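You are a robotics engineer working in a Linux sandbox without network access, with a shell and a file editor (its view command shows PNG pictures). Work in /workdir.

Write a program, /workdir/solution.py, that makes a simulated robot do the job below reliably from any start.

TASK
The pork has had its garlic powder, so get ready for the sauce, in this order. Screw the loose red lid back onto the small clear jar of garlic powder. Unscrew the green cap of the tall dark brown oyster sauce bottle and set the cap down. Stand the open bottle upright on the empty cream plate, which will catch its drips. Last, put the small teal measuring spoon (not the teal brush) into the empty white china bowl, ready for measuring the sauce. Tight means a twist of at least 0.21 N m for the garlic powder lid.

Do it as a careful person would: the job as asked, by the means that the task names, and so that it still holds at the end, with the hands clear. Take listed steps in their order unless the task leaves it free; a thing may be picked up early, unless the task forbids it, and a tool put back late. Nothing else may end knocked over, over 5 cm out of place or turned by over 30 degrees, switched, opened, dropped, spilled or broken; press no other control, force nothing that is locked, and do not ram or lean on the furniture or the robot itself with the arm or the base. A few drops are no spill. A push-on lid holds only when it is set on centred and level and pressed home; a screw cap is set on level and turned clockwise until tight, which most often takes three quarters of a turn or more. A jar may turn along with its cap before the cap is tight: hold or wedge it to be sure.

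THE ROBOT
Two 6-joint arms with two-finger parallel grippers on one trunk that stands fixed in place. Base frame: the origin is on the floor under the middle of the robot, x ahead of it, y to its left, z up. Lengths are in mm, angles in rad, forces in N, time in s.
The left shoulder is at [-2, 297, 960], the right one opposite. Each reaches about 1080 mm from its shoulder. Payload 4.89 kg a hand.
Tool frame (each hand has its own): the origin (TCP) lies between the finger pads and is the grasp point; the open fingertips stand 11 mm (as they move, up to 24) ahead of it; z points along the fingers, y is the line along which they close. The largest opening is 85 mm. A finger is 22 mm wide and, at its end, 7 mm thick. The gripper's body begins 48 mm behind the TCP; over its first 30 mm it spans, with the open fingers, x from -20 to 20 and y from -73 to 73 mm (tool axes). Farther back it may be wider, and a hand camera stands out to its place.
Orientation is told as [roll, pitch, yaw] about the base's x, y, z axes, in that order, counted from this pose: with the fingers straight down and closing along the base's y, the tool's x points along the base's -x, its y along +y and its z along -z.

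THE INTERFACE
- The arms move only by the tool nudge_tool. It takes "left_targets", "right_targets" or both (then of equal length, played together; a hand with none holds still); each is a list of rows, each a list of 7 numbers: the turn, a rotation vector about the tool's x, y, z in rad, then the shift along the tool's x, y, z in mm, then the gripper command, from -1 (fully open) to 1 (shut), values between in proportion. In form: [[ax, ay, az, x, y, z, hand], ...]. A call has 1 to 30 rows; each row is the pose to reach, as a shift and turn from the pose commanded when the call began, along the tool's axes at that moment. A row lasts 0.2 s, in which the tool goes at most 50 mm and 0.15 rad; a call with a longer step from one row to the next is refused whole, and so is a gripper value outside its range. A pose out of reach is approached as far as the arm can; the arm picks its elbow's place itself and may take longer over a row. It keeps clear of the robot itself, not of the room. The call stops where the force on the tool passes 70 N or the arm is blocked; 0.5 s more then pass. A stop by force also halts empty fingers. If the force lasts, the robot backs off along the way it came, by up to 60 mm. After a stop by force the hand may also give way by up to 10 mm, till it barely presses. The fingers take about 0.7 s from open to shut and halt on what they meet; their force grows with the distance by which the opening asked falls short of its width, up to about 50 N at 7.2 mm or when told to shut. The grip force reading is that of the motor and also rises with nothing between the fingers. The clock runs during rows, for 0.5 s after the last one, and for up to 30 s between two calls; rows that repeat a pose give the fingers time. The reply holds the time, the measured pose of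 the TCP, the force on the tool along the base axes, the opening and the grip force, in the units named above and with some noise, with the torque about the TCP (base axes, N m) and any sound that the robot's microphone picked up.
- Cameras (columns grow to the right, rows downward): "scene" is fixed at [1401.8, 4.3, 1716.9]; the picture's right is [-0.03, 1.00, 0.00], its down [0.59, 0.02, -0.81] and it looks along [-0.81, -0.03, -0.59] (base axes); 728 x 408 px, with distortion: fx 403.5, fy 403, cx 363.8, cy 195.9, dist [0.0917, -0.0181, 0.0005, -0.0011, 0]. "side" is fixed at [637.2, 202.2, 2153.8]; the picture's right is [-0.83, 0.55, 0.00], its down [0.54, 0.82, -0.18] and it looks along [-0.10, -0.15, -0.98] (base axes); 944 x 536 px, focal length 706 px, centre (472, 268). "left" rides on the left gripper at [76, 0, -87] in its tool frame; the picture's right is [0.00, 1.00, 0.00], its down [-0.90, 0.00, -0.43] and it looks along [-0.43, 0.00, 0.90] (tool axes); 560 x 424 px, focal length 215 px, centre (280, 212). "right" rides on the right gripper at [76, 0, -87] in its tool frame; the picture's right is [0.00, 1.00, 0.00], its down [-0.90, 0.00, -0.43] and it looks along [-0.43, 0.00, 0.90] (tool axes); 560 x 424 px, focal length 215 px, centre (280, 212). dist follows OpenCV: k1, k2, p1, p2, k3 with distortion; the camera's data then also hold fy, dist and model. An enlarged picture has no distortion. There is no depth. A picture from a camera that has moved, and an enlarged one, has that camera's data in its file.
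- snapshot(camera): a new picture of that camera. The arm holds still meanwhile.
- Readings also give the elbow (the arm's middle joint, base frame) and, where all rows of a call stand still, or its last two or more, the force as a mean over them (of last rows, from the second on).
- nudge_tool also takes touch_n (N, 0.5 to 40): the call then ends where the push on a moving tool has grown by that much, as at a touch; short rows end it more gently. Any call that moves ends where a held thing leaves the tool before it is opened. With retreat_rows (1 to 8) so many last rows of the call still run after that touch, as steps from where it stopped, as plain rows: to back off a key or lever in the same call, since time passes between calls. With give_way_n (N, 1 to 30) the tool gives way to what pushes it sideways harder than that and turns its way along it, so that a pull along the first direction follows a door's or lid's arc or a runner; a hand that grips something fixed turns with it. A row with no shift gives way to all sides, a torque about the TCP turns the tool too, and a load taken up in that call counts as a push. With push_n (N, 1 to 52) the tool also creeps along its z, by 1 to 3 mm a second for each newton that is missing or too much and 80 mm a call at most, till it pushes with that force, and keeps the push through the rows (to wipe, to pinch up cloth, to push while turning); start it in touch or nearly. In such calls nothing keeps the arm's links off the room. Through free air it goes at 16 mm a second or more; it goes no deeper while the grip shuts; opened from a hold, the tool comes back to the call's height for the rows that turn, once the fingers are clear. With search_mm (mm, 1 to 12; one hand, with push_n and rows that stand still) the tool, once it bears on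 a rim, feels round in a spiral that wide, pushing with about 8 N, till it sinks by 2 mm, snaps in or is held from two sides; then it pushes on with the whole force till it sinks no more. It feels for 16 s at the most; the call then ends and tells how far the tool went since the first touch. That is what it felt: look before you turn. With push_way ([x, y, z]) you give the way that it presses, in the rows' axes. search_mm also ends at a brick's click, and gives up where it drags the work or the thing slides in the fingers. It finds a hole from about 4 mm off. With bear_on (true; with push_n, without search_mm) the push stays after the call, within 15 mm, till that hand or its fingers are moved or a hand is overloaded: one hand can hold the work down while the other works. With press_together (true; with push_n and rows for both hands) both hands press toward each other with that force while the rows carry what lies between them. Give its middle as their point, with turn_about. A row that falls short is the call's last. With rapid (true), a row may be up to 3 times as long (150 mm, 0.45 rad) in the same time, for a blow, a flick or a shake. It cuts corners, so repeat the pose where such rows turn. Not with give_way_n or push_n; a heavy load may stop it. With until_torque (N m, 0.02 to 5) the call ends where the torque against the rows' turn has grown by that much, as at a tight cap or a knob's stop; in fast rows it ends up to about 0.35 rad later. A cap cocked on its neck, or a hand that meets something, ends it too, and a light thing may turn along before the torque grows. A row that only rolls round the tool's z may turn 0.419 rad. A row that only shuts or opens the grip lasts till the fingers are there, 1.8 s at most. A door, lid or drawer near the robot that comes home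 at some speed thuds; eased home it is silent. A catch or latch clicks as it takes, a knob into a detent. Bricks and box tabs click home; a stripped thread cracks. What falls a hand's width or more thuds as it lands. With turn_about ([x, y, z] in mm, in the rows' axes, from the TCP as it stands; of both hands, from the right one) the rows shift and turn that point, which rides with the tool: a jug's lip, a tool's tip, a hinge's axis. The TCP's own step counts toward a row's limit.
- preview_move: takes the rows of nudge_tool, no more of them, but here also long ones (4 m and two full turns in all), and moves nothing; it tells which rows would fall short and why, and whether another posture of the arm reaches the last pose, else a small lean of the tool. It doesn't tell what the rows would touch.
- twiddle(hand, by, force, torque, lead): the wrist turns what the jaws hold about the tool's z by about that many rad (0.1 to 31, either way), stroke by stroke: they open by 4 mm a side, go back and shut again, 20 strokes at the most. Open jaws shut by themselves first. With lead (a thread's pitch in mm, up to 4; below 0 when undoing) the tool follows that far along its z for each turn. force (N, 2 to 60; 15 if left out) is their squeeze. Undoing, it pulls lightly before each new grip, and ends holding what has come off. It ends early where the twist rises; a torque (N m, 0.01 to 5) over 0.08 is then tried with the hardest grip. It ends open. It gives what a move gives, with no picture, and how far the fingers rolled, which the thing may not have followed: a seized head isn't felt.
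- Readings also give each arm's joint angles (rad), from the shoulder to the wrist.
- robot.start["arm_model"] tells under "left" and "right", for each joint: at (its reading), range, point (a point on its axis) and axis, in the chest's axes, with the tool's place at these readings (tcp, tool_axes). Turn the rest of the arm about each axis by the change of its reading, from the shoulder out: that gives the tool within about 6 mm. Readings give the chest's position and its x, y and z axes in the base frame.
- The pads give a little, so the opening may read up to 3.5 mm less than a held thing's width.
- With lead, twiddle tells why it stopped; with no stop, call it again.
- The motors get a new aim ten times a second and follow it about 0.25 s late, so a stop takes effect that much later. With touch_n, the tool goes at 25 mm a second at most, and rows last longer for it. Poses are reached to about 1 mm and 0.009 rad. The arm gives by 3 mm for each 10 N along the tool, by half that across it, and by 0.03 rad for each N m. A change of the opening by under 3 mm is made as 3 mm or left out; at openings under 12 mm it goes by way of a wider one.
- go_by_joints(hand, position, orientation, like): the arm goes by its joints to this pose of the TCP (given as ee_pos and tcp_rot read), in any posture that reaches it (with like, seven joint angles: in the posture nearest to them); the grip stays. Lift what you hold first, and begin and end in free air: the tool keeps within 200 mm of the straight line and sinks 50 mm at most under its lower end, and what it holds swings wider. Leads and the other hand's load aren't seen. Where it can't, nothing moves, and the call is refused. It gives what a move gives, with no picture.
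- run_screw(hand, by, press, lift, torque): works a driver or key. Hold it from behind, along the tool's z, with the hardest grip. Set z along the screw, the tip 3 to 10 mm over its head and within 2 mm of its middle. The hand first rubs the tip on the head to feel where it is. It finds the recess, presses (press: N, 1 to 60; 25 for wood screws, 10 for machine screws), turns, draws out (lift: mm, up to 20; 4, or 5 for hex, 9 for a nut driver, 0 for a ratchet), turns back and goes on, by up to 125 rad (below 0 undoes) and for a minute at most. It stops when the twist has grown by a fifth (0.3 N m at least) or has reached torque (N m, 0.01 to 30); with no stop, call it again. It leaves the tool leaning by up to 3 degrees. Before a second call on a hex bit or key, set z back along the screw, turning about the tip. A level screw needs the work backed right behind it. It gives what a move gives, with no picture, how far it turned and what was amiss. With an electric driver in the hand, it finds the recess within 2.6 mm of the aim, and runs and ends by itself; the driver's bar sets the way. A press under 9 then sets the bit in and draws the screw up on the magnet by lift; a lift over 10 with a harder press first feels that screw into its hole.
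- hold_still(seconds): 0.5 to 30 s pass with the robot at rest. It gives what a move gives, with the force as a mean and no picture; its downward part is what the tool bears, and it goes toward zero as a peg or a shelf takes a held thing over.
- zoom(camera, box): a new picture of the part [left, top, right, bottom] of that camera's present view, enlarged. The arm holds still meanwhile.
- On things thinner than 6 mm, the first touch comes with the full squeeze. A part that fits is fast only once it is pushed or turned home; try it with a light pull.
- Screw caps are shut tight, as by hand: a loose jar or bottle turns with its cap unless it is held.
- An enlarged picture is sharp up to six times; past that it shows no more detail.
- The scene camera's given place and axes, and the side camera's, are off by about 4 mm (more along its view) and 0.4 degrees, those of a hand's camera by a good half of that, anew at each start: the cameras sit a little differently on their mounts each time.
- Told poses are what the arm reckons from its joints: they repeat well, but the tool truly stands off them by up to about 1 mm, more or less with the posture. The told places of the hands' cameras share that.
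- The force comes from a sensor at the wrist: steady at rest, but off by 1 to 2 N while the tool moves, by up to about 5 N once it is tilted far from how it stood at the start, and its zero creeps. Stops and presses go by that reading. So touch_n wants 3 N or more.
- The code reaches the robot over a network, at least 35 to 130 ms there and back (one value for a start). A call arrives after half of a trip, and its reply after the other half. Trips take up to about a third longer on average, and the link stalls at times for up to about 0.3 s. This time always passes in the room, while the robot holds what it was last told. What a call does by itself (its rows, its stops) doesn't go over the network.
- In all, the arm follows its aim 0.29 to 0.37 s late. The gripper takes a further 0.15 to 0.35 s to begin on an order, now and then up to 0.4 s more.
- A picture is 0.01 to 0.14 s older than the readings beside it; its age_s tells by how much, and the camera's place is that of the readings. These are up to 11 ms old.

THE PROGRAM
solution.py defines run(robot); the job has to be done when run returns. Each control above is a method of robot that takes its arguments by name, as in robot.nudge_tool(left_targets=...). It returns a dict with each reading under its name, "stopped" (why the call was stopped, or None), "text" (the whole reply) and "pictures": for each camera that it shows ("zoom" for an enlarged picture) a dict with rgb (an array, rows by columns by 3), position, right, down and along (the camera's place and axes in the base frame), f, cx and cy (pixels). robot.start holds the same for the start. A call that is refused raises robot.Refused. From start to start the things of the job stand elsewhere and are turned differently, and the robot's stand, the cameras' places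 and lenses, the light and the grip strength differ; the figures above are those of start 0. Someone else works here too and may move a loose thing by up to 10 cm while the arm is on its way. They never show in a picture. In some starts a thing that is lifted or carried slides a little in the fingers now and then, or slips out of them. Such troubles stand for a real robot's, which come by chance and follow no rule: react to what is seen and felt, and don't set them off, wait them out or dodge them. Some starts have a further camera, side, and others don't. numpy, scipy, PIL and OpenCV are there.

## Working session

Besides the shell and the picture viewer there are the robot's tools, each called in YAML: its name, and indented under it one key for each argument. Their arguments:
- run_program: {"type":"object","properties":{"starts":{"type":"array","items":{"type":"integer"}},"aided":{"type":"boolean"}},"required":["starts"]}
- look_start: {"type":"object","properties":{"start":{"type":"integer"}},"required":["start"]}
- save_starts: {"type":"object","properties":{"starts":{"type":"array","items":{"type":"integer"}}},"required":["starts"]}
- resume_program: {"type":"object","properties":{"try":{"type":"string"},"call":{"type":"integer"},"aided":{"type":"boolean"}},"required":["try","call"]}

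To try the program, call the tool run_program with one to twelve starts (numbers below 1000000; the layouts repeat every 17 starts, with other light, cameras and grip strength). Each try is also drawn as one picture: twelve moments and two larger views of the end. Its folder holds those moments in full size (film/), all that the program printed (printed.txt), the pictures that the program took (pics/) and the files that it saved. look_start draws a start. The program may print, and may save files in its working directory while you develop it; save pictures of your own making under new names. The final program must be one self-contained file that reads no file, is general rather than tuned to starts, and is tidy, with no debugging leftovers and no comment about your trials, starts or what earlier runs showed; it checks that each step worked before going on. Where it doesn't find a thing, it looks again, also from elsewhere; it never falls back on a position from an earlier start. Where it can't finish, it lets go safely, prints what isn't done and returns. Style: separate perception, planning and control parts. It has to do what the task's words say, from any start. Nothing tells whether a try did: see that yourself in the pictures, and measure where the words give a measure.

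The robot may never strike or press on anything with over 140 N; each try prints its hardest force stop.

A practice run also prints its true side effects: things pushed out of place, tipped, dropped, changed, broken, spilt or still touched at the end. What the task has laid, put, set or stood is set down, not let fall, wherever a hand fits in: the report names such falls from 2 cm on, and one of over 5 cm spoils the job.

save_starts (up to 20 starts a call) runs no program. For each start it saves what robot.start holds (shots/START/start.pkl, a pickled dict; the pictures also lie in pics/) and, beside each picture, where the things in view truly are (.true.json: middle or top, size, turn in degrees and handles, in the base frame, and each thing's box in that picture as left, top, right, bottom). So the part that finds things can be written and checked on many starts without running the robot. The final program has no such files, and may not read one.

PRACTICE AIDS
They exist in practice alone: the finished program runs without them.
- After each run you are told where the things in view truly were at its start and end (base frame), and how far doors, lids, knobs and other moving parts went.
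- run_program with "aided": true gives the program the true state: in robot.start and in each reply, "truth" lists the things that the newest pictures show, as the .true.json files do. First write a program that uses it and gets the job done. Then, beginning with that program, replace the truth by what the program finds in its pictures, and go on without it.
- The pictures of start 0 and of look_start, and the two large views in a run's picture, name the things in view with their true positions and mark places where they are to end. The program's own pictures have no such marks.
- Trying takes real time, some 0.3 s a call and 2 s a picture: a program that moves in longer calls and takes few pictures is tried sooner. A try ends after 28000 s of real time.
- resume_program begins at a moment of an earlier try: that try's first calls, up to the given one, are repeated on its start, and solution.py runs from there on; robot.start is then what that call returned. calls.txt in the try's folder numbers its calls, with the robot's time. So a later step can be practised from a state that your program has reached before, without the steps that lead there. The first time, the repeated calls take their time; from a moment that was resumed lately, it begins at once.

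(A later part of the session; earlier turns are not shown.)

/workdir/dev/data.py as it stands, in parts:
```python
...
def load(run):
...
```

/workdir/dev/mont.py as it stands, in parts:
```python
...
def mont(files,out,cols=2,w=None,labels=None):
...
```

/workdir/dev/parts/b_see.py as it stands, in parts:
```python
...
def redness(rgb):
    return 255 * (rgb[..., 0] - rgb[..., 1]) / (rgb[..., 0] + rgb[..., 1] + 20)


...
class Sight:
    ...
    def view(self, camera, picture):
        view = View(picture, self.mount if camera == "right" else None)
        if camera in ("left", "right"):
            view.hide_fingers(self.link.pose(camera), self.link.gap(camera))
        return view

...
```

```bash
cd /workdir; cat dev/hooks.py dev/dev_run.py dev/env.py dev/data.py dev/t_held.py dev/p.sh; cat runs/013_start17/printed.txt | cut -c1-260
```

```text
# ---------------- development hooks (never in the final program) ----------------
import json as _json, pickle as _pickle, os as _os
class Spy:
    def __init__(s, robot, verbose=True):
        s.r=robot; s.start=robot.start; s.Refused=robot.Refused; s.truth={}; s.n=0; s.verbose=verbose; s.tag=''; s.shots=[]; s.last=robot.start; s.src=''
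        s._note(robot.start)
        s.keep('start',robot.start)
    def _note(s,rep):
        for x in rep.get('truth') or []: s.truth[x['name']]=x
    def keep(s,tag,rep):
        for c,p in rep['pictures'].items():
            q={k:v for k,v in p.items() if k!='rgb'}
            name=f'shot_{s.n:03d}_{c}.jpg'
            q.update(tag=tag,call=s.n,cam=c,src=getattr(s,'src',c) if c=='zoom' else c,truth=dict(s.truth),readings={k:v for k,v in getattr(s,'last',s.start).items() if k.startswith(('left_','right_'))},hash=int(p['rgb'].astype(np.int64).sum()))
            s.shots.append(q)
        _pickle.dump(s.shots,open('shots.pkl','wb'))
    def __getattr__(s,name):
        f=getattr(s.r,name)
        def g(**kw):
            rep=f(**kw); s.n+=1; s._note(rep)
            if 'left_ee_pos' in rep: s.last=rep
            if name in('snapshot','zoom'):
                s.src=kw['camera']; s.keep(s.tag,rep)
                if s.verbose: print(f'  [{s.n}] {name} {kw["camera"]} {s.tag}')
            elif s.verbose and 'left_ee_pos' in rep:
                h='left' if 'left_targets' in kw else 'right'
                o={k:v for k,v in kw.items() if not k.endswith('targets')}
                st=(rep['stopped'] or '').replace('the force on the tool changed by as much as was asked','touch').split('; the commanded')[0].replace('stopped in ','')
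                extra=[l for l in rep['text'].split('\n') if not l.startswith(('left','right','chest','t:','stopped'))]
                print(f'  [{s.n}] t{rep["t"]} {h[0]} n{len(kw.get(h+"_targets",[]))} p{rep[h+"_ee_pos"]} r{rep[h+"_tcp_rot"]} F{rep[h+"_ft_force"]} T{rep[h+"_ft_torque"]} g{rep[h+"_finger_gap"]}/{rep[h+"_grip_force"]}'.replace(', ',' '),o or '',st,extra or '')
            return rep
        return g
TN={'jar':'garlic powder jar','lid':'garlic powder lid','bottle':'oyster sauce bottle','cap':'oyster sauce cap','plate':'flowered plate','bowl':'white bowl','spoon':'teal measuring spoon','pork bowl':'frosted glass bowl','brush':'teal pastry brush'}

_run=run
def run(robot):
    import traceback
    spy=Spy(robot); G=globals()
    def tr(name):
        t=spy.truth.get(TN.get(name,'')); return None if t is None else np.array(t['centre'])
    def wrap(cls,meth,show):
        f=getattr(cls,meth) if cls else G[meth]
        def g(*a,**k):
            spy.tag=meth+' '+' '.join(x for x in a if isinstance(x,str))
            r=f(*a,**k)
            try: print('##',meth,show(a,r))
            except Exception as e: print('## show failed',meth,e)
            return r
        if cls: setattr(cls,meth,g)
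        else: G[meth]=g
    np.set_printoptions(precision=2,suppress=True,linewidth=200)
    wrap(Sight,'measure',lambda a,r:(a[1],r,'truth',tr(a[1]),'mount',a[0].mount[:3]))
    wrap(Sight,'held',lambda a,r:r and (r.foot,r.axes[:,2]*57.3,'lid',r.thing(a[0].link.pose('right')),tr('lid')))
    wrap(Sight,'watch',lambda a,r:{k:v.round().tolist() for k,v in a[0].places.items() if v is not None})
    wrap(Bench,'survey',lambda a,r:{k:(v-tr(k)[:2]).round().tolist() if tr(k) is not None else v for k,v in a[0].places.items()})
    wrap(JarClosing,'contact_side',lambda a,r:r)
    wrap(JarClosing,'wring',lambda a,r:(r,np.degrees(a[0].turned)))
    wrap(SpoonPlacing,'locate',lambda a,r:(r,tr('spoon'),a[0].bench.places.get('brush')))
    wrap(Planner,'spoon_grasp',lambda a,r:(r[1],a[0].path_clearance(r,26)))
    wrap(Planner,'spoon_release',lambda a,r:(r[1],a[0].path_clearance(r,26)))
    wrap(None,'find_band',lambda a,r:(r,tr('bottle')))
    wrap(None,'teal_area',lambda a,r:r)
    _init=Setback.__init__
    def init(s,*a): print('!! SETBACK',*a); _init(s,*a)
    Setback.__init__=init
    try: _run(spy)
    except Exception: traceback.print_exc(); print(traceback.format_exc())
import sys,glob,time,pickle,json; sys.path.insert(0,'/workdir/dev')
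from data import *
from mont import mont
exec(''.join(open(f).read() for f in sorted(glob.glob('/workdir/dev/parts/*.py'))))
TN={'jar':'garlic powder jar','lid':'garlic powder lid','bottle':'oyster sauce bottle','cap':'oyster sauce cap','plate':'flowered plate','bowl':'white bowl','spoon':'teal measuring spoon','pork bowl':'frosted glass bowl','brush':'teal pastry brush','cup':'brush cup'}
RUNS=sorted(glob.glob('/workdir/runs/012_*'))
np.set_printoptions(precision=2,suppress=True,linewidth=170)
def draw(fit):
    im=np.ascontiguousarray(fit.trace.view.rgb[...,::-1].astype(np.uint8)); t=fit.trace
    for p,e,f in zip(t.view.project(placed(t.points,fit.pose)),t.edges,t.found):
        cv2.circle(im,tuple(int(c*16) for c in p),16,(255,0,0),-1,shift=4)
        if f: cv2.circle(im,tuple(int(c*16) for c in e),16,(0,255,255),-1,shift=4)
    return im

def view(s):
    v=View(rgb(s))
    if s['src'] in('left','right'):
        R=s['readings']; h=s['src']
        v.hide_fingers(pose_from_axes(np.array(R[h+'_ee_pos']),Rotation.from_euler('xyz',R[h+'_tcp_rot']).as_matrix()@FINGERS_DOWN,0),R[h+'_finger_gap'])
    return v
import pickle,glob,cv2,numpy as np,os
def load(run):
    S=pickle.load(open(f'{run}/shots.pkl','rb'))
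    files=[f for f in sorted(glob.glob(f'{run}/pics/*.png')) if not os.path.basename(f).startswith('000_')]
    k=0
    for s in S:
        if s['call']==0: s['file']=f'{run}/pics/000_{s["cam"]}.png'
        else:
            s['file']=files[k] if k<len(files) else None; k+=1
        s['run']=run
    return S
def rgb(s):
    if 'rgb' not in s: s=dict(s); s['rgb']=cv2.imread(s['file'])[:,:,::-1].copy()
    return s
from env import *
def tool(s):
    R=s['readings']; return pose_from_axes(np.array(R['right_ee_pos']),Rotation.from_euler('xyz',R['right_tcp_rot']).as_matrix()@FINGERS_DOWN,0)
if __name__=='__main__':
    S=load('../runs/013_start17'); ims=[]
    for s in S:
        if s['tag'].startswith('held'):
            v=view(s); v.mount=np.array([-1.43,.73,-2.74,.0044,-.0024,0]); t=tool(s); e=make_pose(t,t[2]-19.7); e=Hold(make_pose((0,0),934),make_pose((0,0),914.3)).thing(t)
            f=Fit(v,lid_look(914),e,10.,np.array([20,20,6,.15,.15,0])); im=draw(f); im[v.hidden>0]//=2; ims.append(im); print(f.support,Hold(t,f.pose).foot)
    mont(ims,'../view/m.png',2,800)
#!/bin/bash
# show the last run's print, shortened
R=$(ls -d /workdir/runs/* | tail -1); echo $R
sed -e 's/ q \[[^]]*\]//' -e "s/'foot_top_z'.*//" -e 's/STOP None//' -e "s/TRUTH //" -e "s/'//g" $R/printed.txt | sed -e "s#; the commanded pose.*##" -e "s#the force on the tool changed by as much as was asked#touch#" | cut -c1-${1:-190}
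  [1] snapshot right 
  [2] t2.1 l n6 p[379.9 379.6 1329.7] r[-0.005 0.0 0.0] F[-0.5 0.1 0.4] T[-0.01 -0.07 0.02] g85.3/0.1   
  [3] t4.2 r n7 p[590.0 -129.9 1309.6] r[0.002 0.001 0.002] F[0.2 0.1 -0.6] T[-0.02 0.02 0.0] g85.3/0.2   
  [4] snapshot right survey 
  [5] snapshot scene survey 
  [6] snapshot side survey 
## survey {'lid': [4.0, 3.0], 'bottle': [1.0, -0.0], 'jar': [2.0, 2.0], 'plate': [2.0, 2.0], 'bowl': [4.0, 1.0], 'pork bowl': [4.0, 4.0]}
  [7] t10.7 r n5 p[663.1 -6.9 1199.8] r[-0.003 0.004 0.017] F[0.2 -0.1 -0.2] T[0.02 0.01 0.01] g85.3/0.1   
  [8] zoom right measure lid
## measure ('lid', array([661.13,  -8.2 , 914.  ,   0.  ,   0.  ,  -0.08]), 'truth', array([660., -10., 922.]), 'mount', array([-0.  ,  0.08, -0.16]))
  [9] t15.8 r n20 p[661.2 -7.9 1052.1] r[0.003 0.0 2.714] F[-0.1 0.1 -0.7] T[-0.02 -0.01 0.01] g85.3/0.0   
  [10] t17.1 r n3 p[661.2 -7.7 1030.0] r[0.004 -0.002 3.115] F[0.1 -0.1 -0.4] T[0.02 0.02 0.01] g85.3/0.1   
  [11] zoom right measure lid
## measure ('lid', array([659.45, -10.02, 914.  ,   0.  ,   0.  ,   0.06]), 'truth', array([660., -10., 922.]), 'mount', array([-1.54, -0.95, -1.96]))
  [12] t22.0 r n20 p[661.0 -7.6 1030.0] r[0.002 0.002 0.353] F[0.1 0.3 -0.2] T[-0.03 0.03 0.01] g85.3/0.0   
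  [13] t22.9 r n1 p[661.0 -7.6 1029.9] r[0.0 0.002 0.214] F[-0.2 -0.2 -0.2] T[0.04 -0.03 0.01] g85.3/0.1   
  [14] zoom right measure lid
## measure ('lid', array([658.86, -10.07, 914.  ,   0.  ,   0.  ,  -0.  ]), 'truth', array([660., -10., 922.]), 'mount', array([-1.43,  0.69, -2.56]))
  [15] snapshot right watch 
  [16] snapshot scene watch 
  [17] snapshot side watch 
## watch {'lid': [659.0, -10.0], 'bottle': [470.0, 41.0], 'jar': [487.0, -63.0], 'plate': [752.0, 232.0], 'bowl': [829.0, 11.0], 'pork bowl': [628.0, -326.0]}
  [18] t24.9 r n1 p[661.0 -7.6 1029.9] r[0.0 0.002 0.216] F[0.0 -0.1 -0.4] T[0.01 0.0 0.01] g85.3/0.0   
  [19] t25.8 r n1 p[658.4 -10.0 1029.9] r[0.002 0.0 0.216] F[-0.2 0.4 -0.4] T[-0.04 -0.03 0.0] g85.3/0.0   
  [20] zoom right measure lid
## measure ('lid', array([658.83, -10.17, 914.  ,   0.  ,   0.  ,   0.  ]), 'truth', array([660., -10., 922.]), 'mount', array([-1.43,  0.69, -2.56]))
  [21] t27.1 r n2 p[658.8 -9.7 978.9] r[0.0 0.002 0.216] F[-0.1 0.2 -0.6] T[-0.01 -0.01 0.01] g85.3/0.0   
  [22] zoom right measure lid
## measure ('lid', array([658.58, -10.08, 914.  ,   0.  ,   0.  ,   0.  ]), 'truth', array([660., -10., 922.]), 'mount', array([-1.43,  0.69, -2.56]))
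  [23] t30.3 r n12 p[658.5 -9.6 933.7] r[0.0 0.002 0.216] F[0.0 -0.1 -0.7] T[0.02 0.0 0.01] g85.3/0.0 {'touch_n': 5.0}  
  [24] t32.5 r n1 p[658.5 -9.6 933.7] r[0.002 0.002 0.216] F[0.0 -0.2 -0.8] T[0.04 0.01 0.02] g63.2/45.2   
  [25] t33.6 r n2 p[658.6 -9.7 955.8] r[0.0 0.002 0.216] F[-0.5 0.0 -1.0] T[0.0 -0.06 -0.01] g63.2/45.6   
  [26] t39.0 r n23 p[428.2 -79.4 1074.8] r[0.003 0.0 2.976] F[0.7 0.0 -0.5] T[0.01 0.1 -0.01] g63.2/44.9   
  [27] t40.3 r n2 p[420.6 -70.8 1074.4] r[0.003 0.0 -3.033] F[-0.2 -0.4 -0.6] T[0.06 -0.03 -0.01] g63.2/45.0   
  [28] zoom right measure jar
## measure ('jar', array([483.81, -65.16, 914.  ,   0.  ,   0.  ,   0.26]), 'truth', array([485., -65., 970.]), 'mount', array([-1.43,  0.73, -2.74]))
  [29] zoom right held 
## held (array([-10.13,  -0.07,  24.14]), array([ -7.54,   0.17, -56.8 ]), 'lid', array([ 410.53,  -71.9 , 1050.26,    0.01,   -0.13,    3.03]), array([ 420.,  -70., 1063.]))
  [30] t42.6 r n6 p[495.1 -71.5 1060.4] r[0.003 -0.131 2.653] F[-0.6 -0.1 -1.2] T[0.01 -0.05 -0.01] g63.2/45.1   
  [31] zoom right held 
## held (array([-0.96,  0.75, 18.91]), array([ -0.61,  -0.28, -57.3 ]), 'lid', array([ 491.7 ,  -70.61, 1041.78,    0.05,    0.11,    2.44]), array([ 494.,  -71., 1049.]))
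  [32] t43.6 r n1 p[485.2 -64.6 1049.6] r[-0.007 -0.011 2.651] F[-0.2 -0.6 -0.6] T[0.1 -0.01 -0.01] g63.2/45.5   
  [33] t44.6 r n1 p[484.8 -65.4 1048.5] r[-0.005 -0.011 2.651] F[0.5 0.0 -0.5] T[0.01 0.08 0.0] g63.2/44.9   
  [34] t45.5 r n1 p[484.8 -65.4 1048.5] r[-0.005 -0.011 2.651] F[0.3 -0.1 -0.3] T[0.02 0.07 -0.02] g63.2/45.2   
  [35] t46.4 r n1 p[485.2 -64.4 1048.6] r[-0.005 -0.011 2.651] F[-0.1 -0.3 -0.2] T[0.03 -0.01 0.0] g63.2/44.8   
  [36] t47.9 r n4 p[485.2 -64.4 1048.6] r[-0.005 -0.011 2.651] F[-0.1 -0.3 -0.6] T[0.04 -0.01 -0.01] g63.2/44.2   
  [37] t49.7 r n6 p[485.8 -65.3 1035.8] r[-0.005 -0.009 2.651] F[-0.3 0.1 0.3] T[-0.04 -0.06 -0.01] g63.2/45.0 {'touch_n': 4.0} row 6 (right hand): touch 
  [38] t51.2 r n4 p[485.8 -65.3 1035.8] r[-0.005 -0.009 2.651] F[0.1 -0.1 -0.4] T[-0.03 -0.01 0.0] g63.2/44.8   
  [39] t52.3 r n2 p[485.3 -64.1 1035.4] r[-0.002 -0.002 2.651] F[-1.3 -0.6 19.2] T[-0.32 0.02 0.01] g63.2/44.9   
  [40] t57.0 r n20 p[483.7 -65.3 1034.7] r[-0.002 -0.012 0.66] F[2.6 1.6 17.7] T[0.04 0.15 0.04] g63.2/45.7 {'until_torque': 0.18}  
  [41] t58.2 r n2 p[482.9 -66.5 1035.0] r[-0.002 -0.007 0.658] F[-0.3 0.2 -2.0] T[-0.03 -0.04 0.01] g63.2/45.2   
  [42] t59.3 r n1 p[483.1 -66.3 1036.0] r[-0.002 -0.007 0.658] F[-0.2 0.3 -0.6] T[-0.04 -0.01 -0.01] g76.8/0.1   
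  [43] t60.2 r n1 p[483.9 -65.0 1035.4] r[0.002 0.005 0.658] F[0.2 -0.1 -0.8] T[0.02 0.03 -0.01] g76.8/0.1   
  [44] t63.9 r n15 p[483.9 -64.8 1035.5] r[0.003 -0.003 2.658] F[-0.1 -0.5 -0.4] T[0.08 0.0 0.0] g76.8/0.1   
  [45] t64.8 r n1 p[483.5 -65.6 1034.8] r[0.002 -0.004 2.657] F[0.0 -0.2 -0.3] T[0.04 0.01 -0.01] g76.8/0.1   
  [46] t66.8 r n1 p[483.6 -65.5 1035.1] r[0.002 -0.004 2.657] F[0.2 0.0 -0.2] T[0.0 0.04 0.0] g63.9/44.8   
  [47] t68.0 r n2 p[483.7 -65.4 1035.0] r[0.002 -0.002 2.657] F[-2.1 -1.6 19.8] T[-0.12 0.24 0.01] g63.9/45.0   
  [48] t72.9 r n21 p[484.9 -65.2 1033.7] r[-0.001 -0.005 0.658] F[2.5 -3.2 17.1] T[-0.11 0.14 0.05] g63.9/45.6 {'until_torque': 0.18}  
  [49] t74.0 r n2 p[483.1 -64.9 1034.0] r[0.007 -0.002 0.655] F[0.3 -0.4 -0.6] T[0.06 0.05 0.0] g63.9/45.3   
  [50] t75.3 r n1 p[483.3 -65.0 1034.7] r[0.007 -0.002 0.655] F[0.3 -0.2 -0.6] T[0.03 0.05 0.0] g77.5/0.0   
  [51] t76.3 r n1 p[483.3 -65.0 1034.7] r[0.007 -0.002 0.655] F[0.3 0.1 -0.5] T[-0.01 0.06 -0.01] g77.5/0.1   
  [52] t80.0 r n15 p[483.6 -65.0 1034.9] r[0.003 -0.005 2.655] F[-0.2 -0.3 -0.5] T[0.05 -0.02 -0.01] g77.5/0.0   
  [53] t82.2 r n1 p[483.5 -65.1 1035.2] r[0.003 -0.005 2.655] F[-0.4 -0.3 -0.6] T[0.03 -0.02 0.0] g63.2/45.5   
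  [54] t83.3 r n2 p[483.6 -65.0 1035.0] r[0.002 -0.004 2.655] F[-3.5 -2.6 21.1] T[-0.07 0.29 0.01] g63.2/46.1   
  [55] t85.2 r n21 p[483.5 -65.0 1034.8] r[0.0 -0.003 2.172] F[0.1 -0.6 0.4] T[0.07 -0.02 -0.03] g63.2/45.6 {'until_torque': 0.18} row 7 (right hand): the torque grew by the amount asked 
  [56] t86.4 r n2 p[483.5 -65.0 1034.7] r[0.0 -0.003 2.178] F[-2.2 -2.3 21.8] T[-0.07 0.27 -0.04] g63.2/45.4   
  [57] t87.9 r n4 p[483.6 -64.8 1034.7] r[0.0 -0.004 2.126] F[-2.0 -1.9 22.1] T[-0.09 0.3 0.22] g63.2/45.7   
  [58] t88.8 r n1 p[483.6 -64.8 1034.7] r[0.0 -0.004 2.124] F[-2.1 -2.1 22.0] T[-0.07 0.29 0.15] g63.2/45.4   
  [59] t90.3 r n4 p[483.8 -64.6 1034.7] r[0.0 -0.003 2.07] F[-2.0 -2.0 21.8] T[0.0 0.22 0.21] g63.2/45.8   
  [60] t91.2 r n1 p[483.8 -64.6 1034.6] r[0.0 -0.004 2.066] F[-2.1 -1.9 21.8] T[-0.02 0.21 0.14] g63.2/45.5   
  [61] t92.8 r n4 p[484.1 -65.0 1034.5] r[-0.001 -0.003 2.011] F[0.6 -0.5 22.0] T[-0.09 0.29 0.19] g63.2/46.0   
  [62] t93.7 r n1 p[484.3 -64.9 1034.5] r[0.0 -0.004 2.007] F[-1.5 -2.2 26.5] T[-0.11 0.43 0.12] g63.2/46.3   
  [63] t95.2 r n4 p[484.3 -65.0 1034.5] r[-0.002 -0.005 1.946] F[-1.1 -0.3 26.7] T[-0.09 0.34 0.25] g63.2/45.7   
  [64] t96.1 r n1 p[484.3 -65.0 1034.5] r[-0.001 -0.006 1.943] F[-1.1 -0.5 26.6] T[-0.06 0.32 0.15] g63.2/45.4   
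  [65] t97.7 r n4 p[484.6 -64.8 1034.5] r[0.0 -0.006 1.887] F[-2.1 -1.9 26.5] T[-0.11 0.27 0.27] g63.2/45.4   
  [66] t98.6 r n1 p[484.6 -64.8 1034.5] r[-0.002 -0.005 1.883] F[-1.9 -1.9 26.7] T[-0.1 0.32 0.17] g63.2/45.9   
  [67] t100.1 r n4 p[484.1 -65.1 1034.5] r[-0.002 -0.005 1.829] F[0.2 -1.7 26.5] T[-0.16 0.31 0.25] g63.2/45.5   
  [68] t101.0 r n1 p[484.0 -65.1 1034.5] r[-0.002 -0.005 1.826] F[-0.1 -1.8 26.5] T[-0.12 0.28 0.17] g63.2/45.7   
  [69] t102.5 r n4 p[484.3 -64.7 1034.4] r[-0.002 -0.007 1.77] F[-1.2 -0.3 26.5] T[-0.01 0.24 0.25] g63.2/45.5   
## wring (np.False_, np.float64(280.69073466816377))
  [70] t103.5 r n1 p[484.3 -64.8 1034.5] r[-0.002 -0.007 1.766] F[-0.8 0.2 19.9] T[0.03 0.13 0.15] g63.2/45.6   
  [71] t107.6 r n11 p[484.9 -65.3 1034.6] r[0.0 -0.009 0.67] F[0.4 -2.3 19.9] T[-0.15 -0.04 0.28] g63.2/45.6 {'until_torque': 0.18}  
  [72] t108.7 r n2 p[484.2 -64.9 1034.7] r[0.004 -0.007 0.658] F[0.6 -0.7 0.4] T[-0.03 -0.13 -0.03] g63.2/45.5   
  [73] t110.0 r n1 p[484.2 -64.9 1034.8] r[0.004 -0.007 0.658] F[0.0 -0.3 -0.2] T[0.05 0.0 -0.01] g77.2/0.1   
  [74] t111.0 r n1 p[484.0 -65.6 1034.8] r[0.0 0.0 0.658] F[0.2 -0.2 -0.6] T[0.04 0.05 -0.01] g77.2/0.1   
  [75] t114.7 r n15 p[484.1 -65.3 1035.0] r[0.002 -0.003 2.657] F[0.5 0.0 -0.5] T[0.0 0.09 -0.01] g77.2/0.0   
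  [76] t116.9 r n1 p[484.1 -65.3 1035.5] r[-0.002 -0.002 2.657] F[-0.3 -0.3 2.2] T[0.02 0.0 -0.01] g63.6/46.2   
  [77] t118.0 r n2 p[484.1 -65.3 1035.4] r[-0.002 -0.002 2.657] F[-2.6 -1.8 20.1] T[-0.07 0.14 -0.01] g63.6/45.7   
  [78] t118.9 r n21 p[484.1 -65.1 1035.5] r[-0.002 -0.002 2.646] F[0.4 0.6 0.9] T[-0.04 0.04 -0.04] g63.6/45.6 {'until_torque': 0.18} row 2 (right hand): the torque grew by the amount asked 
  [79] t120.2 r n3 p[484.1 -65.1 1035.4] r[-0.003 0.0 2.649] F[-2.5 -1.8 22.1] T[-0.07 0.17 -0.03] g63.6/45.7   
  [80] t121.7 r n4 p[484.4 -64.8 1035.4] r[-0.004 0.002 2.601] F[-1.3 -1.3 22.4] T[-0.06 0.25 0.2] g63.6/46.2   
  [81] t122.6 r n1 p[484.5 -64.8 1035.4] r[-0.003 0.002 2.597] F[-1.5 -1.4 22.5] T[-0.06 0.23 0.14] g63.6/45.3   
  [82] t124.2 r n4 p[484.7 -64.9 1035.4] r[-0.004 0.003 2.54] F[-1.7 -2.0 22.4] T[-0.12 0.23 0.21] g63.6/45.9   
  [83] t125.1 r n1 p[484.7 -64.9 1035.4] r[-0.003 0.004 2.536] F[-1.6 -2.2 22.4] T[-0.06 0.21 0.13] g63.6/45.8   
  [84] t126.6 r n4 p[485.4 -64.6 1035.4] r[-0.003 0.002 2.48] F[-0.8 -0.5 22.1] T[-0.19 0.03 0.17] g63.6/45.7   
  [85] t127.5 r n1 p[485.2 -64.5 1035.4] r[-0.005 0.003 2.476] F[0.9 -0.4 28.6] T[-0.15 0.25 0.16] g63.6/45.9   
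  [86] t129.0 r n4 p[485.7 -65.0 1035.4] r[-0.005 0.004 2.423] F[1.5 -0.9 27.7] T[-0.24 0.15 0.22] g63.6/45.5   
  [87] t130.0 r n1 p[485.7 -65.0 1035.4] r[-0.005 0.004 2.419] F[1.1 -0.7 27.9] T[-0.26 0.12 0.13] g63.6/45.8   
  [88] t131.5 r n4 p[485.8 -65.1 1035.3] r[-0.005 0.002 2.359] F[1.2 -0.5 28.3] T[-0.25 0.15 0.24] g63.6/46.1   
  [89] t132.4 r n1 p[485.8 -65.1 1035.3] r[-0.006 0.002 2.356] F[0.9 -0.6 28.5] T[-0.23 0.14 0.13] g63.6/45.3   
  [90] t133.9 r n4 p[485.8 -65.4 1035.3] r[-0.005 0.002 2.299] F[0.9 -1.3 28.6] T[-0.23 0.15 0.24] g63.6/46.0   
  [91] t134.8 r n1 p[485.8 -65.4 1035.3] r[-0.005 0.002 2.295] F[0.8 -1.2 28.6] T[-0.19 0.14 0.14] g63.6/45.6   
  [92] t136.4 r n4 p[485.8 -65.1 1035.3] r[-0.003 0.002 2.241] F[-0.7 -2.6 28.5] T[-0.21 0.14 0.29] g63.6/45.7   
## wring (np.False_, np.float64(368.12420879676273))
  [93] t137.3 r n1 p[485.7 -65.2 1035.3] r[-0.005 0.002 2.237] F[1.3 -0.3 19.6] T[-0.13 0.03 0.16] g63.6/45.7   
  [94] t142.8 r n16 p[484.9 -65.1 1035.3] r[-0.003 -0.003 0.663] F[-1.3 -1.2 19.8] T[-0.04 0.2 0.26] g63.6/45.4 {'until_torque': 0.18}  
  [95] t143.9 r n2 p[484.7 -65.4 1035.5] r[-0.004 -0.004 0.655] F[0.4 0.2 -0.3] T[0.01 -0.04 -0.02] g63.6/45.4   
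  [96] t145.3 r n1 p[484.0 -65.0 1035.5] r[-0.004 -0.004 0.655] F[-0.1 -0.1 -0.2] T[0.03 0.01 -0.01] g77.5/0.0   
  [97] t146.2 r n1 p[484.2 -65.1 1034.5] r[-0.004 -0.004 0.655] F[0.0 0.3 -0.7] T[-0.03 0.02 -0.02] g77.5/0.1   
  [98] t149.9 r n15 p[484.3 -65.0 1035.2] r[0.0 -0.002 2.653] F[0.0 0.4 -0.7] T[-0.05 0.0 -0.02] g77.5/0.1   
  [99] t151.9 r n1 p[484.3 -65.1 1035.5] r[0.0 -0.002 2.653] F[0.1 0.1 1.8] T[-0.04 0.04 -0.01] g63.6/45.5   
  [100] t153.0 r n2 p[484.5 -65.1 1035.4] r[-0.002 -0.002 2.653] F[-3.8 -0.3 19.3] T[-0.11 0.19 -0.02] g63.6/45.7   
  [101] t154.0 r n21 p[484.7 -64.8 1035.5] r[-0.001 0.0 2.632] F[0.1 -0.5 0.6] T[0.05 0.05 -0.03] g63.6/45.7 {'until_torque': 0.18} row 2 (right hand): the torque grew by the amount asked 
  [102] t155.3 r n3 p[484.7 -64.7 1035.4] r[-0.002 0.0 2.636] F[-2.0 -1.8 22.1] T[-0.1 0.26 -0.03] g63.6/45.5   
  [103] t156.8 r n4 p[484.7 -64.8 1035.2] r[-0.003 0.002 2.583] F[0.0 0.1 21.8] T[-0.04 0.21 0.15] g63.6/45.8   
  [104] t157.7 r n1 p[484.7 -64.8 1035.1] r[-0.003 0.002 2.581] F[0.1 0.0 22.1] T[-0.01 0.2 0.07] g63.6/45.9   
  [105] t159.2 r n4 p[485.7 -65.0 1035.1] r[-0.003 0.002 2.524] F[1.4 -0.7 22.0] T[-0.17 0.05 0.15] g63.6/45.8   
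  [106] t160.2 r n1 p[485.7 -65.0 1035.1] r[-0.003 0.0 2.522] F[1.1 -0.5 22.1] T[-0.2 0.04 0.08] g63.6/45.5   
  [107] t161.7 r n4 p[485.8 -65.4 1035.1] r[-0.004 0.0 2.462] F[1.6 -1.4 21.8] T[-0.26 0.08 0.17] g63.6/45.7   
  [108] t162.6 r n1 p[485.9 -65.3 1035.1] r[-0.002 0.0 2.461] F[-0.8 -3.3 28.8] T[-0.28 0.15 0.1] g63.6/45.6   
  [109] t164.1 r n4 p[485.5 -64.9 1035.1] r[-0.002 0.001 2.407] F[-1.4 -3.1 28.9] T[-0.09 0.32 0.26] g63.6/46.0   
  [110] t165.1 r n1 p[485.5 -65.0 1035.1] r[-0.004 0.002 2.403] F[0.4 -1.6 28.3] T[-0.14 0.13 0.2] g63.6/45.7   
  [111] t166.6 r n4 p[485.6 -65.3 1035.1] r[-0.003 0.0 2.348] F[1.0 -1.4 28.2] T[-0.23 0.15 0.22] g63.6/45.9   
  [112] t167.5 r n1 p[485.6 -65.2 1035.1] r[-0.003 0.0 2.344] F[0.8 -1.3 28.0] T[-0.22 0.12 0.13] g63.6/45.9   
  [113] t169.0 r n4 p[485.3 -65.2 1035.1] r[-0.004 0.002 2.283] F[0.2 -1.3 28.6] T[-0.12 0.32 0.21] g63.6/46.4   
  [114] t169.9 r n1 p[485.3 -65.1 1035.1] r[-0.004 0.002 2.279] F[0.1 -1.1 28.3] T[-0.11 0.28 0.12] g63.6/45.9   
  [115] t171.5 r n4 p[485.5 -64.8 1035.1] r[-0.002 0.0 2.226] F[-0.7 -2.7 28.5] T[-0.22 0.14 0.27] g63.6/45.5   
## wring (np.False_, np.float64(483.51779414447526))
  [116] t172.4 r n1 p[485.4 -64.9 1035.1] r[-0.003 0.0 2.222] F[1.4 -0.6 19.3] T[-0.13 0.05 0.13] g63.6/45.5   
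  [117] t178.7 r n16 p[484.5 -65.5 1035.3] r[-0.003 -0.004 0.661] F[0.4 -1.4 19.7] T[-0.1 0.18 0.25] g63.6/45.6 {'until_torque': 0.18}  
  [118] t179.9 r n2 p[484.4 -65.6 1035.4] r[-0.002 -0.002 0.653] F[-0.3 -0.4 0.1] T[-0.01 -0.03 0.0] g63.6/45.6   
  [119] t181.2 r n1 p[484.4 -65.6 1035.5] r[-0.002 -0.002 0.653] F[-0.1 -0.2 -0.7] T[0.04 0.02 -0.02] g77.5/0.1   
  [120] t182.1 r n1 p[483.5 -65.1 1034.3] r[-0.002 -0.002 0.653] F[0.1 -0.1 -0.6] T[0.04 0.03 0.0] g77.5/0.1   
  [121] t185.8 r n15 p[484.2 -65.2 1034.6] r[-0.002 -0.004 2.657] F[-0.3 -0.1 0.0] T[0.03 -0.02 -0.01] g77.5/0.2   
  [122] t187.8 r n1 p[484.3 -65.4 1034.8] r[-0.002 -0.004 2.657] F[-0.5 -0.3 -0.1] T[0.01 -0.06 -0.02] g63.2/45.6   
  [123] t189.0 r n2 p[484.4 -65.3 1034.6] r[-0.002 -0.004 2.657] F[-2.5 -1.7 19.8] T[-0.09 0.16 -0.02] g63.2/45.2   
  [124] t189.8 r n21 p[484.5 -65.0 1034.8] r[-0.002 -0.004 2.639] F[0.5 0.1 0.5] T[0.07 0.05 -0.02] g63.2/45.0 {'until_torque': 0.18} row 2 (right hand): the torque grew by the amount asked 
  [125] t191.2 r n3 p[484.4 -65.1 1034.6] r[-0.003 -0.004 2.644] F[-0.7 0.3 21.9] T[-0.04 0.29 -0.05] g63.2/45.4   
  [126] t192.7 r n4 p[484.7 -65.1 1034.6] r[-0.003 -0.004 2.597] F[-0.6 0.4 22.0] T[-0.12 0.24 0.16] g63.2/45.2   
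  [127] t193.6 r n1 p[484.7 -65.1 1034.6] r[-0.003 -0.002 2.595] F[-0.4 0.4 22.1] T[-0.11 0.26 0.1] g63.2/45.1   
  [128] t195.1 r n4 p[484.7 -65.7 1034.8] r[-0.003 -0.002 2.536] F[-0.1 -1.4 21.9] T[-0.04 0.25 0.19] g63.2/45.1   
  [129] t196.1 r n1 p[484.7 -65.7 1034.8] r[-0.003 0.0 2.534] F[0.1 -1.1 21.8] T[-0.08 0.3 0.12] g63.2/45.5   
  [130] t197.6 r n4 p[485.0 -65.5 1034.8] r[-0.003 0.0 2.478] F[-1.8 -1.2 22.5] T[-0.16 0.22 0.19] g63.2/45.3   
  [131] t198.5 r n1 p[485.0 -65.4 1034.8] r[-0.004 0.002 2.475] F[-0.6 -3.0 28.8] T[-0.2 0.31 0.14] g63.2/45.7   
  [132] t200.0 r n4 p[485.0 -65.3 1034.8] r[-0.003 0.002 2.415] F[0.5 -0.8 28.5] T[-0.1 0.22 0.21] g63.2/45.7   
  [133] t200.9 r n1 p[485.0 -65.3 1034.8] r[-0.005 0.002 2.412] F[0.4 -0.6 28.6] T[-0.12 0.22 0.12] g63.2/45.1   
  [134] t202.5 r n4 p[485.1 -65.3 1034.8] r[-0.004 0.0 2.358] F[-0.4 -2.6 28.7] T[-0.34 0.19 0.24] g63.2/45.8   
  [135] t203.4 r n1 p[485.1 -65.2 1034.8] r[-0.003 0.0 2.354] F[-0.3 -2.4 28.8] T[-0.33 0.19 0.15] g63.2/45.2   
  [136] t204.9 r n4 p[485.1 -65.5 1034.8] r[-0.003 0.0 2.3] F[0.3 -1.5 28.8] T[-0.21 0.11 0.27] g63.2/45.6   
  [137] t205.8 r n1 p[485.1 -65.5 1034.8] r[-0.004 0.0 2.297] F[0.4 -1.5 28.8] T[-0.19 0.11 0.17] g63.2/45.7   
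  [138] t207.4 r n4 p[485.3 -65.0 1034.7] r[-0.002 0.0 2.234] F[-2.9 -1.8 28.9] T[-0.16 0.14 0.23] g63.2/45.4   
## wring (np.False_, np.float64(597.7085118975486))
  [139] t208.3 r n1 p[485.1 -65.1 1034.7] r[-0.003 0.0 2.231] F[1.0 -0.4 19.9] T[-0.1 0.01 0.12] g63.2/45.7   
  [140] t214.2 r n16 p[484.0 -65.1 1034.7] r[-0.004 0.0 0.672] F[-2.0 -1.5 20.0] T[-0.05 0.24 0.26] g63.2/45.3 {'until_torque': 0.18}  
  [141] t215.3 r n2 p[484.1 -65.1 1034.8] r[-0.003 0.0 0.661] F[0.2 0.3 -0.1] T[0.03 0.01 -0.01] g63.2/45.3   
  [142] t216.6 r n1 p[484.1 -65.1 1034.8] r[-0.003 0.0 0.661] F[0.0 -0.1 -0.6] T[0.02 0.01 -0.01] g77.2/0.1   
  [143] t217.6 r n1 p[484.1 -65.1 1034.8] r[-0.003 0.0 0.661] F[-0.1 0.0 -0.5] T[0.0 0.0 -0.02] g77.2/0.1   
  [144] t221.3 r n15 p[484.2 -64.8 1035.1] r[-0.002 -0.004 2.658] F[0.3 -0.4 -0.5] T[0.08 0.07 -0.01] g77.2/0.1   
  [145] t223.5 r n1 p[484.3 -65.1 1035.6] r[-0.002 -0.004 2.658] F[0.1 -0.6 -0.3] T[0.07 0.06 -0.02] g63.6/45.9   
  [146] t224.6 r n2 p[484.2 -65.2 1035.4] r[-0.004 -0.002 2.658] F[-2.2 -2.3 19.8] T[-0.01 0.22 -0.01] g63.6/45.7   
  [147] t225.6 r n21 p[484.4 -64.9 1035.5] r[-0.004 -0.002 2.637] F[0.4 -0.3 0.8] T[0.07 0.06 -0.03] g63.6/45.7 {'until_torque': 0.18} row 2 (right hand): the torque grew by the amount asked 
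  [148] t226.9 r n3 p[484.4 -64.9 1035.4] r[-0.005 0.0 2.642] F[-2.5 -2.0 22.4] T[-0.07 0.25 -0.05] g63.6/45.8   
  [149] t228.4 r n4 p[484.7 -64.6 1035.4] r[-0.005 0.0 2.587] F[-1.5 -1.1 22.4] T[-0.1 0.2 0.21] g63.6/46.1   
  [150] t229.3 r n1 p[484.7 -64.6 1035.4] r[-0.005 0.0 2.585] F[-1.5 -0.9 22.2] T[-0.11 0.19 0.12] g63.6/46.2   
  [151] t230.8 r n4 p[485.2 -65.0 1035.2] r[-0.005 -0.002 2.526] F[0.7 0.0 21.9] T[-0.2 0.06 0.18] g63.6/46.1   
  [152] t231.8 r n1 p[485.2 -65.1 1035.2] r[-0.005 -0.002 2.524] F[0.8 0.2 21.7] T[-0.23 0.08 0.1] g63.6/45.5   
  [153] t233.3 r n4 p[484.7 -65.6 1035.2] r[-0.005 0.002 2.468] F[0.3 -2.0 22.3] T[-0.12 0.22 0.17] g63.6/45.9   
  [154] t234.2 r n1 p[484.7 -65.5 1035.2] r[-0.005 0.002 2.464] F[-0.9 -3.4 28.9] T[-0.13 0.25 0.1] g63.6/45.4   
  [155] t235.9 r n4 p[484.8 -64.8 1034.9] r[-0.005 0.0 2.412] F[-0.3 -2.3 28.9] T[-0.17 0.12 0.25] g63.6/45.1   
  [156] t236.8 r n1 p[484.8 -64.8 1034.9] r[-0.005 0.0 2.409] F[-0.5 -2.5 29.0] T[-0.14 0.1 0.14] g63.6/45.8   
  [157] t238.3 r n4 p[485.3 -65.1 1034.9] r[-0.007 0.001 2.351] F[1.0 -0.9 28.7] T[-0.13 0.31 0.24] g63.6/46.2   
  [158] t239.3 r n1 p[485.2 -65.1 1034.9] r[-0.007 0.002 2.348] F[0.8 -1.1 28.4] T[-0.11 0.29 0.15] g63.6/46.0   
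  [159] t240.8 r n4 p[485.3 -65.1 1034.9] r[-0.007 0.0 2.292] F[0.8 -1.3 28.1] T[-0.15 0.11 0.23] g63.6/46.0   
  [160] t241.7 r n1 p[485.3 -65.1 1034.9] r[-0.007 0.0 2.29] F[0.6 -1.3 28.3] T[-0.14 0.12 0.13] g63.6/45.9   
  [161] t243.2 r n4 p[485.1 -65.0 1034.9] r[-0.007 0.002 2.229] F[0.3 -0.9 28.6] T[-0.13 0.24 0.22] g63.6/45.6   
## wring (np.False_, np.float64(712.4146624827398))
  [162] t244.2 r n1 p[485.1 -64.9 1035.0] r[-0.005 0.002 2.225] F[0.1 -2.1 20.1] T[-0.11 0.11 0.12] g63.6/46.1   
  [163] t250.9 r n16 p[484.5 -65.6 1035.1] r[-0.005 -0.005 0.663] F[0.1 0.6 19.4] T[-0.03 0.24 0.21] g63.6/45.9 {'until_torque': 0.18}  
!! SETBACK the lid does not get tight
Traceback (most recent call last):
  File "solution.py", line 1513, in run
    try: _run(spy)
         ~~~~^^^^^
  File "solution.py", line 1444, in run
    step()
    ~~~~^^
  File "solution.py", line 1121, in __call__
    self.tighten()
    ~~~~~~~~~~~~^^
  File "solution.py", line 1225, in tighten
    raise Setback("the lid does not get tight")
<run_path>.Setback: the lid does not get tight
Traceback (most recent call last):
  File "solution.py", line 1513, in run
    try: _run(spy)
         ~~~~^^^^^
  File "solution.py", line 1444, in run
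    step()
    ~~~~^^
  File "solution.py", line 1121, in __call__
    self.tighten()
    ~~~~~~~~~~~~^^
  File "solution.py", line 1225, in tighten
    raise Setback("the lid does not get tight")
<run_path>.Setback: the lid does not get tight
```

View /workdir/start0/pics/000_scene.png

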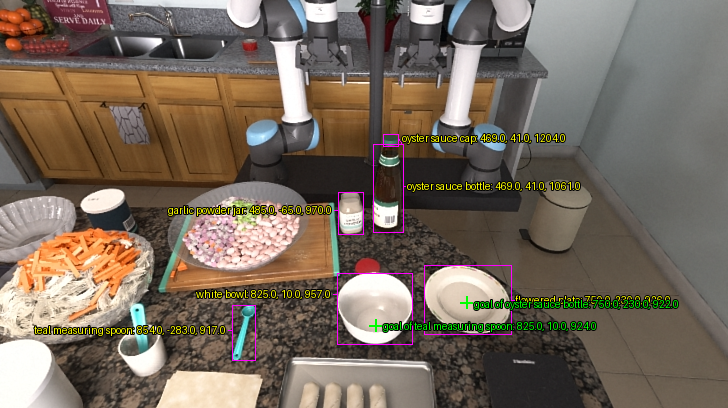

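```bash
cd /workdir/dev; cat > t_h2.py <<'E'
from t_held import *
S=load('../runs/013_start17'); ims=[]
for s in S:
    if s['tag'].startswith('held'):
        v=view(s); r=redness(v.rgb); h,w=r.shape
        print(r.shape); 
        for y in range(0,h,12): print(y, v.rgb[y,w//2].astype(int), int(r[y,w//2]), end=' | ')
        print()
        ims+= [np.ascontiguousarray(v.rgb[...,::-1].astype(np.uint8)), cv2.applyColorMap(np.clip(r*1.5+30,0,255).astype(np.uint8),cv2.COLORMAP_JET)]
mont(ims,'../view/m.png',2,600)
E
python3 t_h2.py
```

```text
(424, 560)
0 [255 251 235] 1 | 12 [255 251 236] 1 | 24 [69 62 57] 11 | 36 [91 84 76] 9 | 48 [97 85 75] 15 | 60 [69 64 58] 8 | 72 [73 62 57] 18 | 84 [250 132 141] 74 | 96 [252 121 130] 85 | 108 [254 145 155] 66 | 120 [255  69  80] 137 | 132 [253  58  68] 150 | 144 [255  56  67] 153 | 156 [254  54  65] 155 | 168 [255  55  66] 154 | 180 [253  55  65] 153 | 192 [252  56  67] 152 | 204 [253  59  69] 149 | 216 [248  56  67] 151 | 228 [246  57  67] 149 | 240 [247  59  67] 147 | 252 [244  58  66] 147 | 264 [239  57  65] 146 | 276 [243  58  66] 146 | 288 [242  57  66] 147 | 300 [234  56  64] 146 | 312 [225  56  62] 143 | 324 [210  55  59] 138 | 336 [57 53 53] 7 | 348 [55 53 53] 3 | 360 [53 53 53] 0 | 372 [53 53 52] 0 | 384 [54 53 51] 2 | 396 [52 50 49] 4 | 408 [53 52 51] 2 | 420 [52 50 50] 4 | 
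(424, 560)
0 [230 227 217] 1 | 12 [229 227 217] 1 | 24 [233 229 217] 2 | 36 [234 228 216] 3 | 48 [246  94 102] 107 | 60 [249  98 107] 104 | 72 [247  99 108] 103 | 84 [237  51  62] 153 | 96 [231  45  55] 160 | 108 [220  41  51] 162 | 120 [215  40  50] 162 | 132 [214  41  50] 160 | 144 [214  41  51] 160 | 156 [214  41  52] 160 | 168 [213  41  51] 160 | 180 [212  42  51] 158 | 192 [210  43  52] 155 | 204 [209  43  53] 155 | 216 [212  43  52] 156 | 228 [216  45  54] 155 | 240 [217  45  55] 155 | 252 [219  45  55] 156 | 264 [221  46  55] 155 | 276 [216  45  54] 155 | 288 [211  45  53] 153 | 300 [200  42  50] 153 | 312 [183  41  48] 148 | 324 [41 42 44] -2 | 336 [42 43 46] -2 | 348 [43 44 46] -2 | 360 [42 43 46] -2 | 372 [42 44 46] -4 | 384 [44 45 47] -2 | 396 [42 44 45] -4 | 408 [44 46 48] -4 | 420 [43 46 47] -7 | 
```

View /workdir/view/m.png

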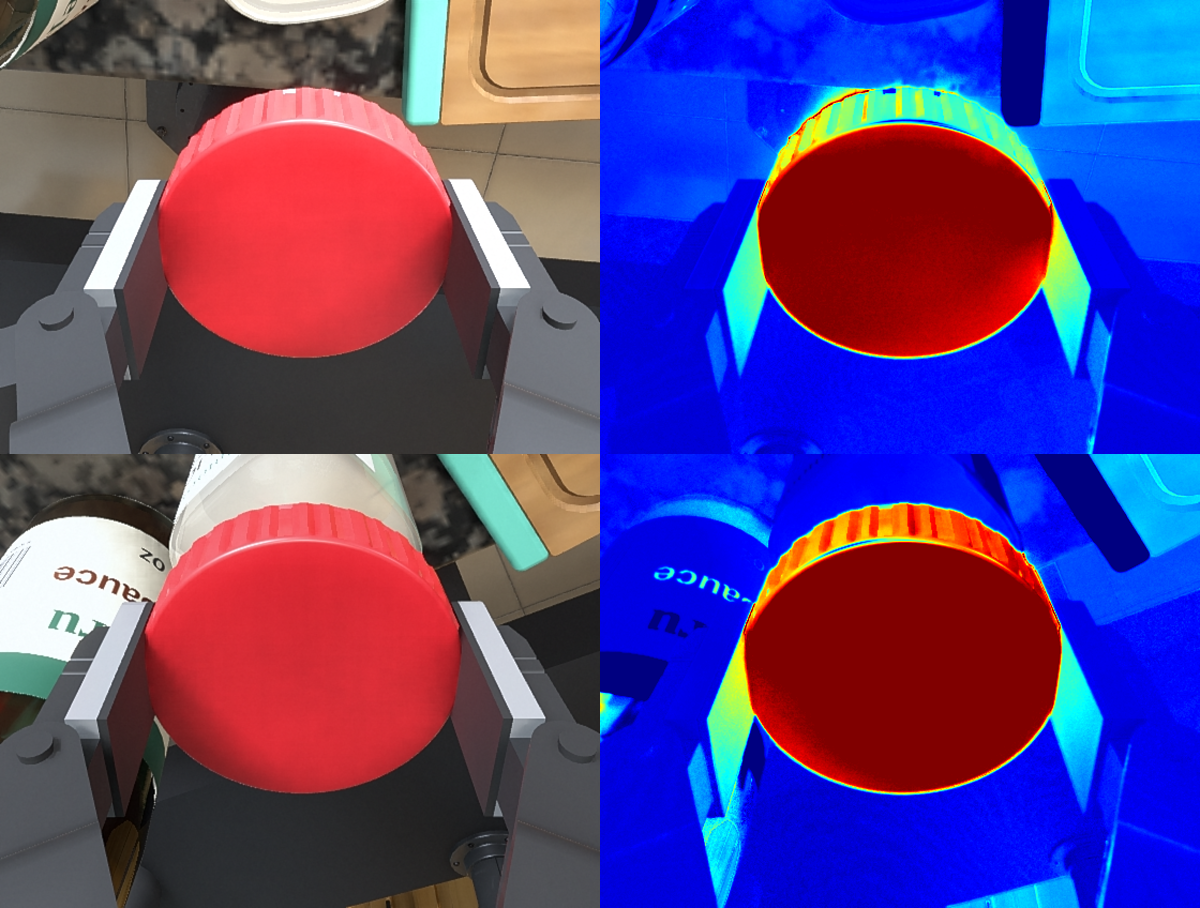

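```bash
cd /workdir/dev; cat t_cal.py; cat t_coarse.py; cat t_tune.py | head -50
```

```text
from env import *
P,M,pose=pickle.load(open('tuned.pkl','rb'))
def cal(groups,bleed):
    def res(x):
        m=x[:6]*[3,3,3,.004,.004,.004]; out=[x[:7]]
        for i,g in enumerate(groups):
            p=g[-1].pose.copy(); p[[0,1,5]]+=x[7+3*i:10+3*i]*[1,1,.02]; out.append(x[7+3*i:10+3*i]*[.01,.01,.1])
            for f in g: out.append(0.35*softened((f.trace.misfit(p,m)-(bleed*x[6]/(0.35+0.15*f.trace.scale) if f.name=='lid' else 0))/S_))
        return np.concatenate(out)
    global S_
    x=np.zeros(7+3*len(groups))
    for S_ in (15,2): x=optimize.least_squares(res,x).x
    return x[:6]*[3,3,3,.004,.004,.004],x[6]*bleed,[g[-1].pose[:2]+x[7+3*i:9+3*i] for i,g in enumerate(groups)]
for r in RUNS:
    S=load(r); T=S[-1]['truth']
    def F(k,tags):
        o=[]
        for s in S:
            if s['tag'] in tags and s['src']=='right':
                v=view(s); f=fit_anew(v,LOOKS[k],np.array(T[TN[k]]['centre'][:2]),10)
                f=Fit(v,LOOKS[k],f.pose,3,np.array([100,100,6,0,0,0 if k=='lid' else 1.])); f.pose[2]=914; f.name=k; o.append(f)
        return o
    L=F('lid',['lid_high','lid_a','lid_b']); J=F('jar',['jar_near'])
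    out=[]
    for g,b in(([L],0),([L],.7),([L,J],.7)):
        m,bl,ps=cal(g,b); out.append(f'{m[:3]-M[r][:3]} b{bl:.1f} {ps[0]-pose[r,"lid"][:2]}')
    print(r[-2:],*out,'jar',ps[1]-pose[r,'jar'][:2],[round(f.support,2) for f in L+J])
from env import *
for r in RUNS:
    S=load(r); T=S[-1]['truth']
    V=[view(s) for s in S if (s['tag'] in('survey','park')) or (s['tag']=='start' and s['cam'] in('left','right'))]
    t=time.time(); out=[]
    for k,look in LOOKS.items():
        c=candidates(look,V); tr=np.array(T[TN[k]]['centre'][:2])
        out.append(k+' '+' '.join(f'{s:.2f}@{distance(p,tr):.0f}' for s,p in c[:3]))
    print(r[-2:],' | '.join(out),f'{time.time()-t:.1f}s')
from env import *
from scipy.sparse import lil_matrix
# bundle: shape params + per-run mount + per-run poses
def mk(name,p):
    if name=='lid': return Look(redness,35,(80,255),[(16,p[1]),(p[0],p[2]),(0,p[3])])
    if name=='cap': return Look(greenness,15,(12,75),[(14,p[1]),(p[0],p[2]),(p[3],p[2])],foot=1197)
    if name=='jar': return Look(whiteness,40,(60,255),[(112,p[0]),(p[1],p[2]),(3,p[2])],squareness=p[3])
    if name=='plate': return Look(whiteness,45,(110,255),[(p[0],p[1]),(0,60.)])
    if name=='bowl': return Look(whiteness,45,(100,255),[(87,p[0]),(60,p[1]),(30,p[2]),(0,p[3])])
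P0=dict(lid=[14.5,31,32,32],cap=[13,19.5,20.4,0.],jar=[26.5,83.5,33,3.17],plate=[20,100.3],bowl=[82,75,68,42.])
TAGS=dict(lid=['lid_high','lid_a','lid_b'],cap=['cap_near','cap_far'],jar=['jar_near','jar_far'],plate=['plate','survey'],bowl=['bowl','survey','lid_wide'])
D={r:load(r) for r in RUNS}
V={(r,k):[View(rgb(s)) for s in D[r] if s['tag'] in TAGS[k] and s['src']=='right'] for r in RUNS for k in P0}
def truth(r,k): return np.array(D[r][-1]['truth'][TN[k]]['centre'][:2])
def remount(v,m):
    import copy; w=copy.copy(v); w.position=v.position+v.axes@m[:3]; w.axes=v.axes@Rotation.from_rotvec(m[3:]).as_matrix(); return w
if __name__=='__main__':
  M=pickle.load(open('tuned.pkl','rb'))[1]; P={k:np.array(v,float) for k,v in P0.items()}
  pose={}
  for r in RUNS:
    for k in P: 
        pose[r,k]=make_pose(truth(r,k),mk(k,P[k]).foot,0)
        if k=='jar': pose[r,k][5]=np.radians(D[r][-1]['truth'][TN[k]]['yaw'])
  for it,reach in enumerate([5,3,2]):
    tr={}
    for r in RUNS:
        for k in P:
            look=mk(k,P[k]); tr[r,k]=[]
            for v in V[r,k]:
                t=Trace(remount(v,M[r]),look,pose[r,k],reach*(2 if k in('bowl','plate') else 1)); t.view=v
                # remember as mix of two nearest model points
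                d=np.linalg.norm(t.points[:,None]-look.points[None],axis=2); t.idx=d.argmin(1); t.ok=d.min(1)<look.radius*0.045; t.found&=t.ok; t.rest=t.points-look.points[t.idx]
                tr[r,k].append(t)
    keys=list(P); n=[len(P[k]) for k in keys]
    def unpack(x):
        i=0;p={};m={};q={}
        for k in keys: p[k]=x[i:i+len(P[k])]; i+=len(P[k])
        for r in RUNS:
            m[r]=x[i:i+6]*[1,1,1,.002,.002,.002]; i+=6
            for k in keys: q[r,k]=pose[r,k].copy(); q[r,k][[0,1,5]]=x[i:i+3]; i+=3
        return p,m,q
    x0=np.concatenate([P[k] for k in keys]+[np.r_[M[r]/[1,1,1,.002,.002,.002],np.concatenate([pose[r,k][[0,1,5]] for k in keys])] for r in RUNS])
    def res(x,rep=False):
        p,m,q=unpack(x); L={k:mk(k,p[k]) for k in keys}; out=[]
        for r in RUNS:
            for k in keys:
                for t in tr[r,k]:
                    t.points=L[k].points[t.idx]+t.rest; out.append(softened(t.misfit(q[r,k],m[r])/(3 if it==0 else 1))*0.4)
                out.append((q[r,k][:2]-truth(r,k))/0.7); out.append([(q[r,k][5]-pose[r,k][5])*(1 if k=='jar' else 1000)])
            out.append(m[r]/[3,3,3,.004,.004,.004])
```

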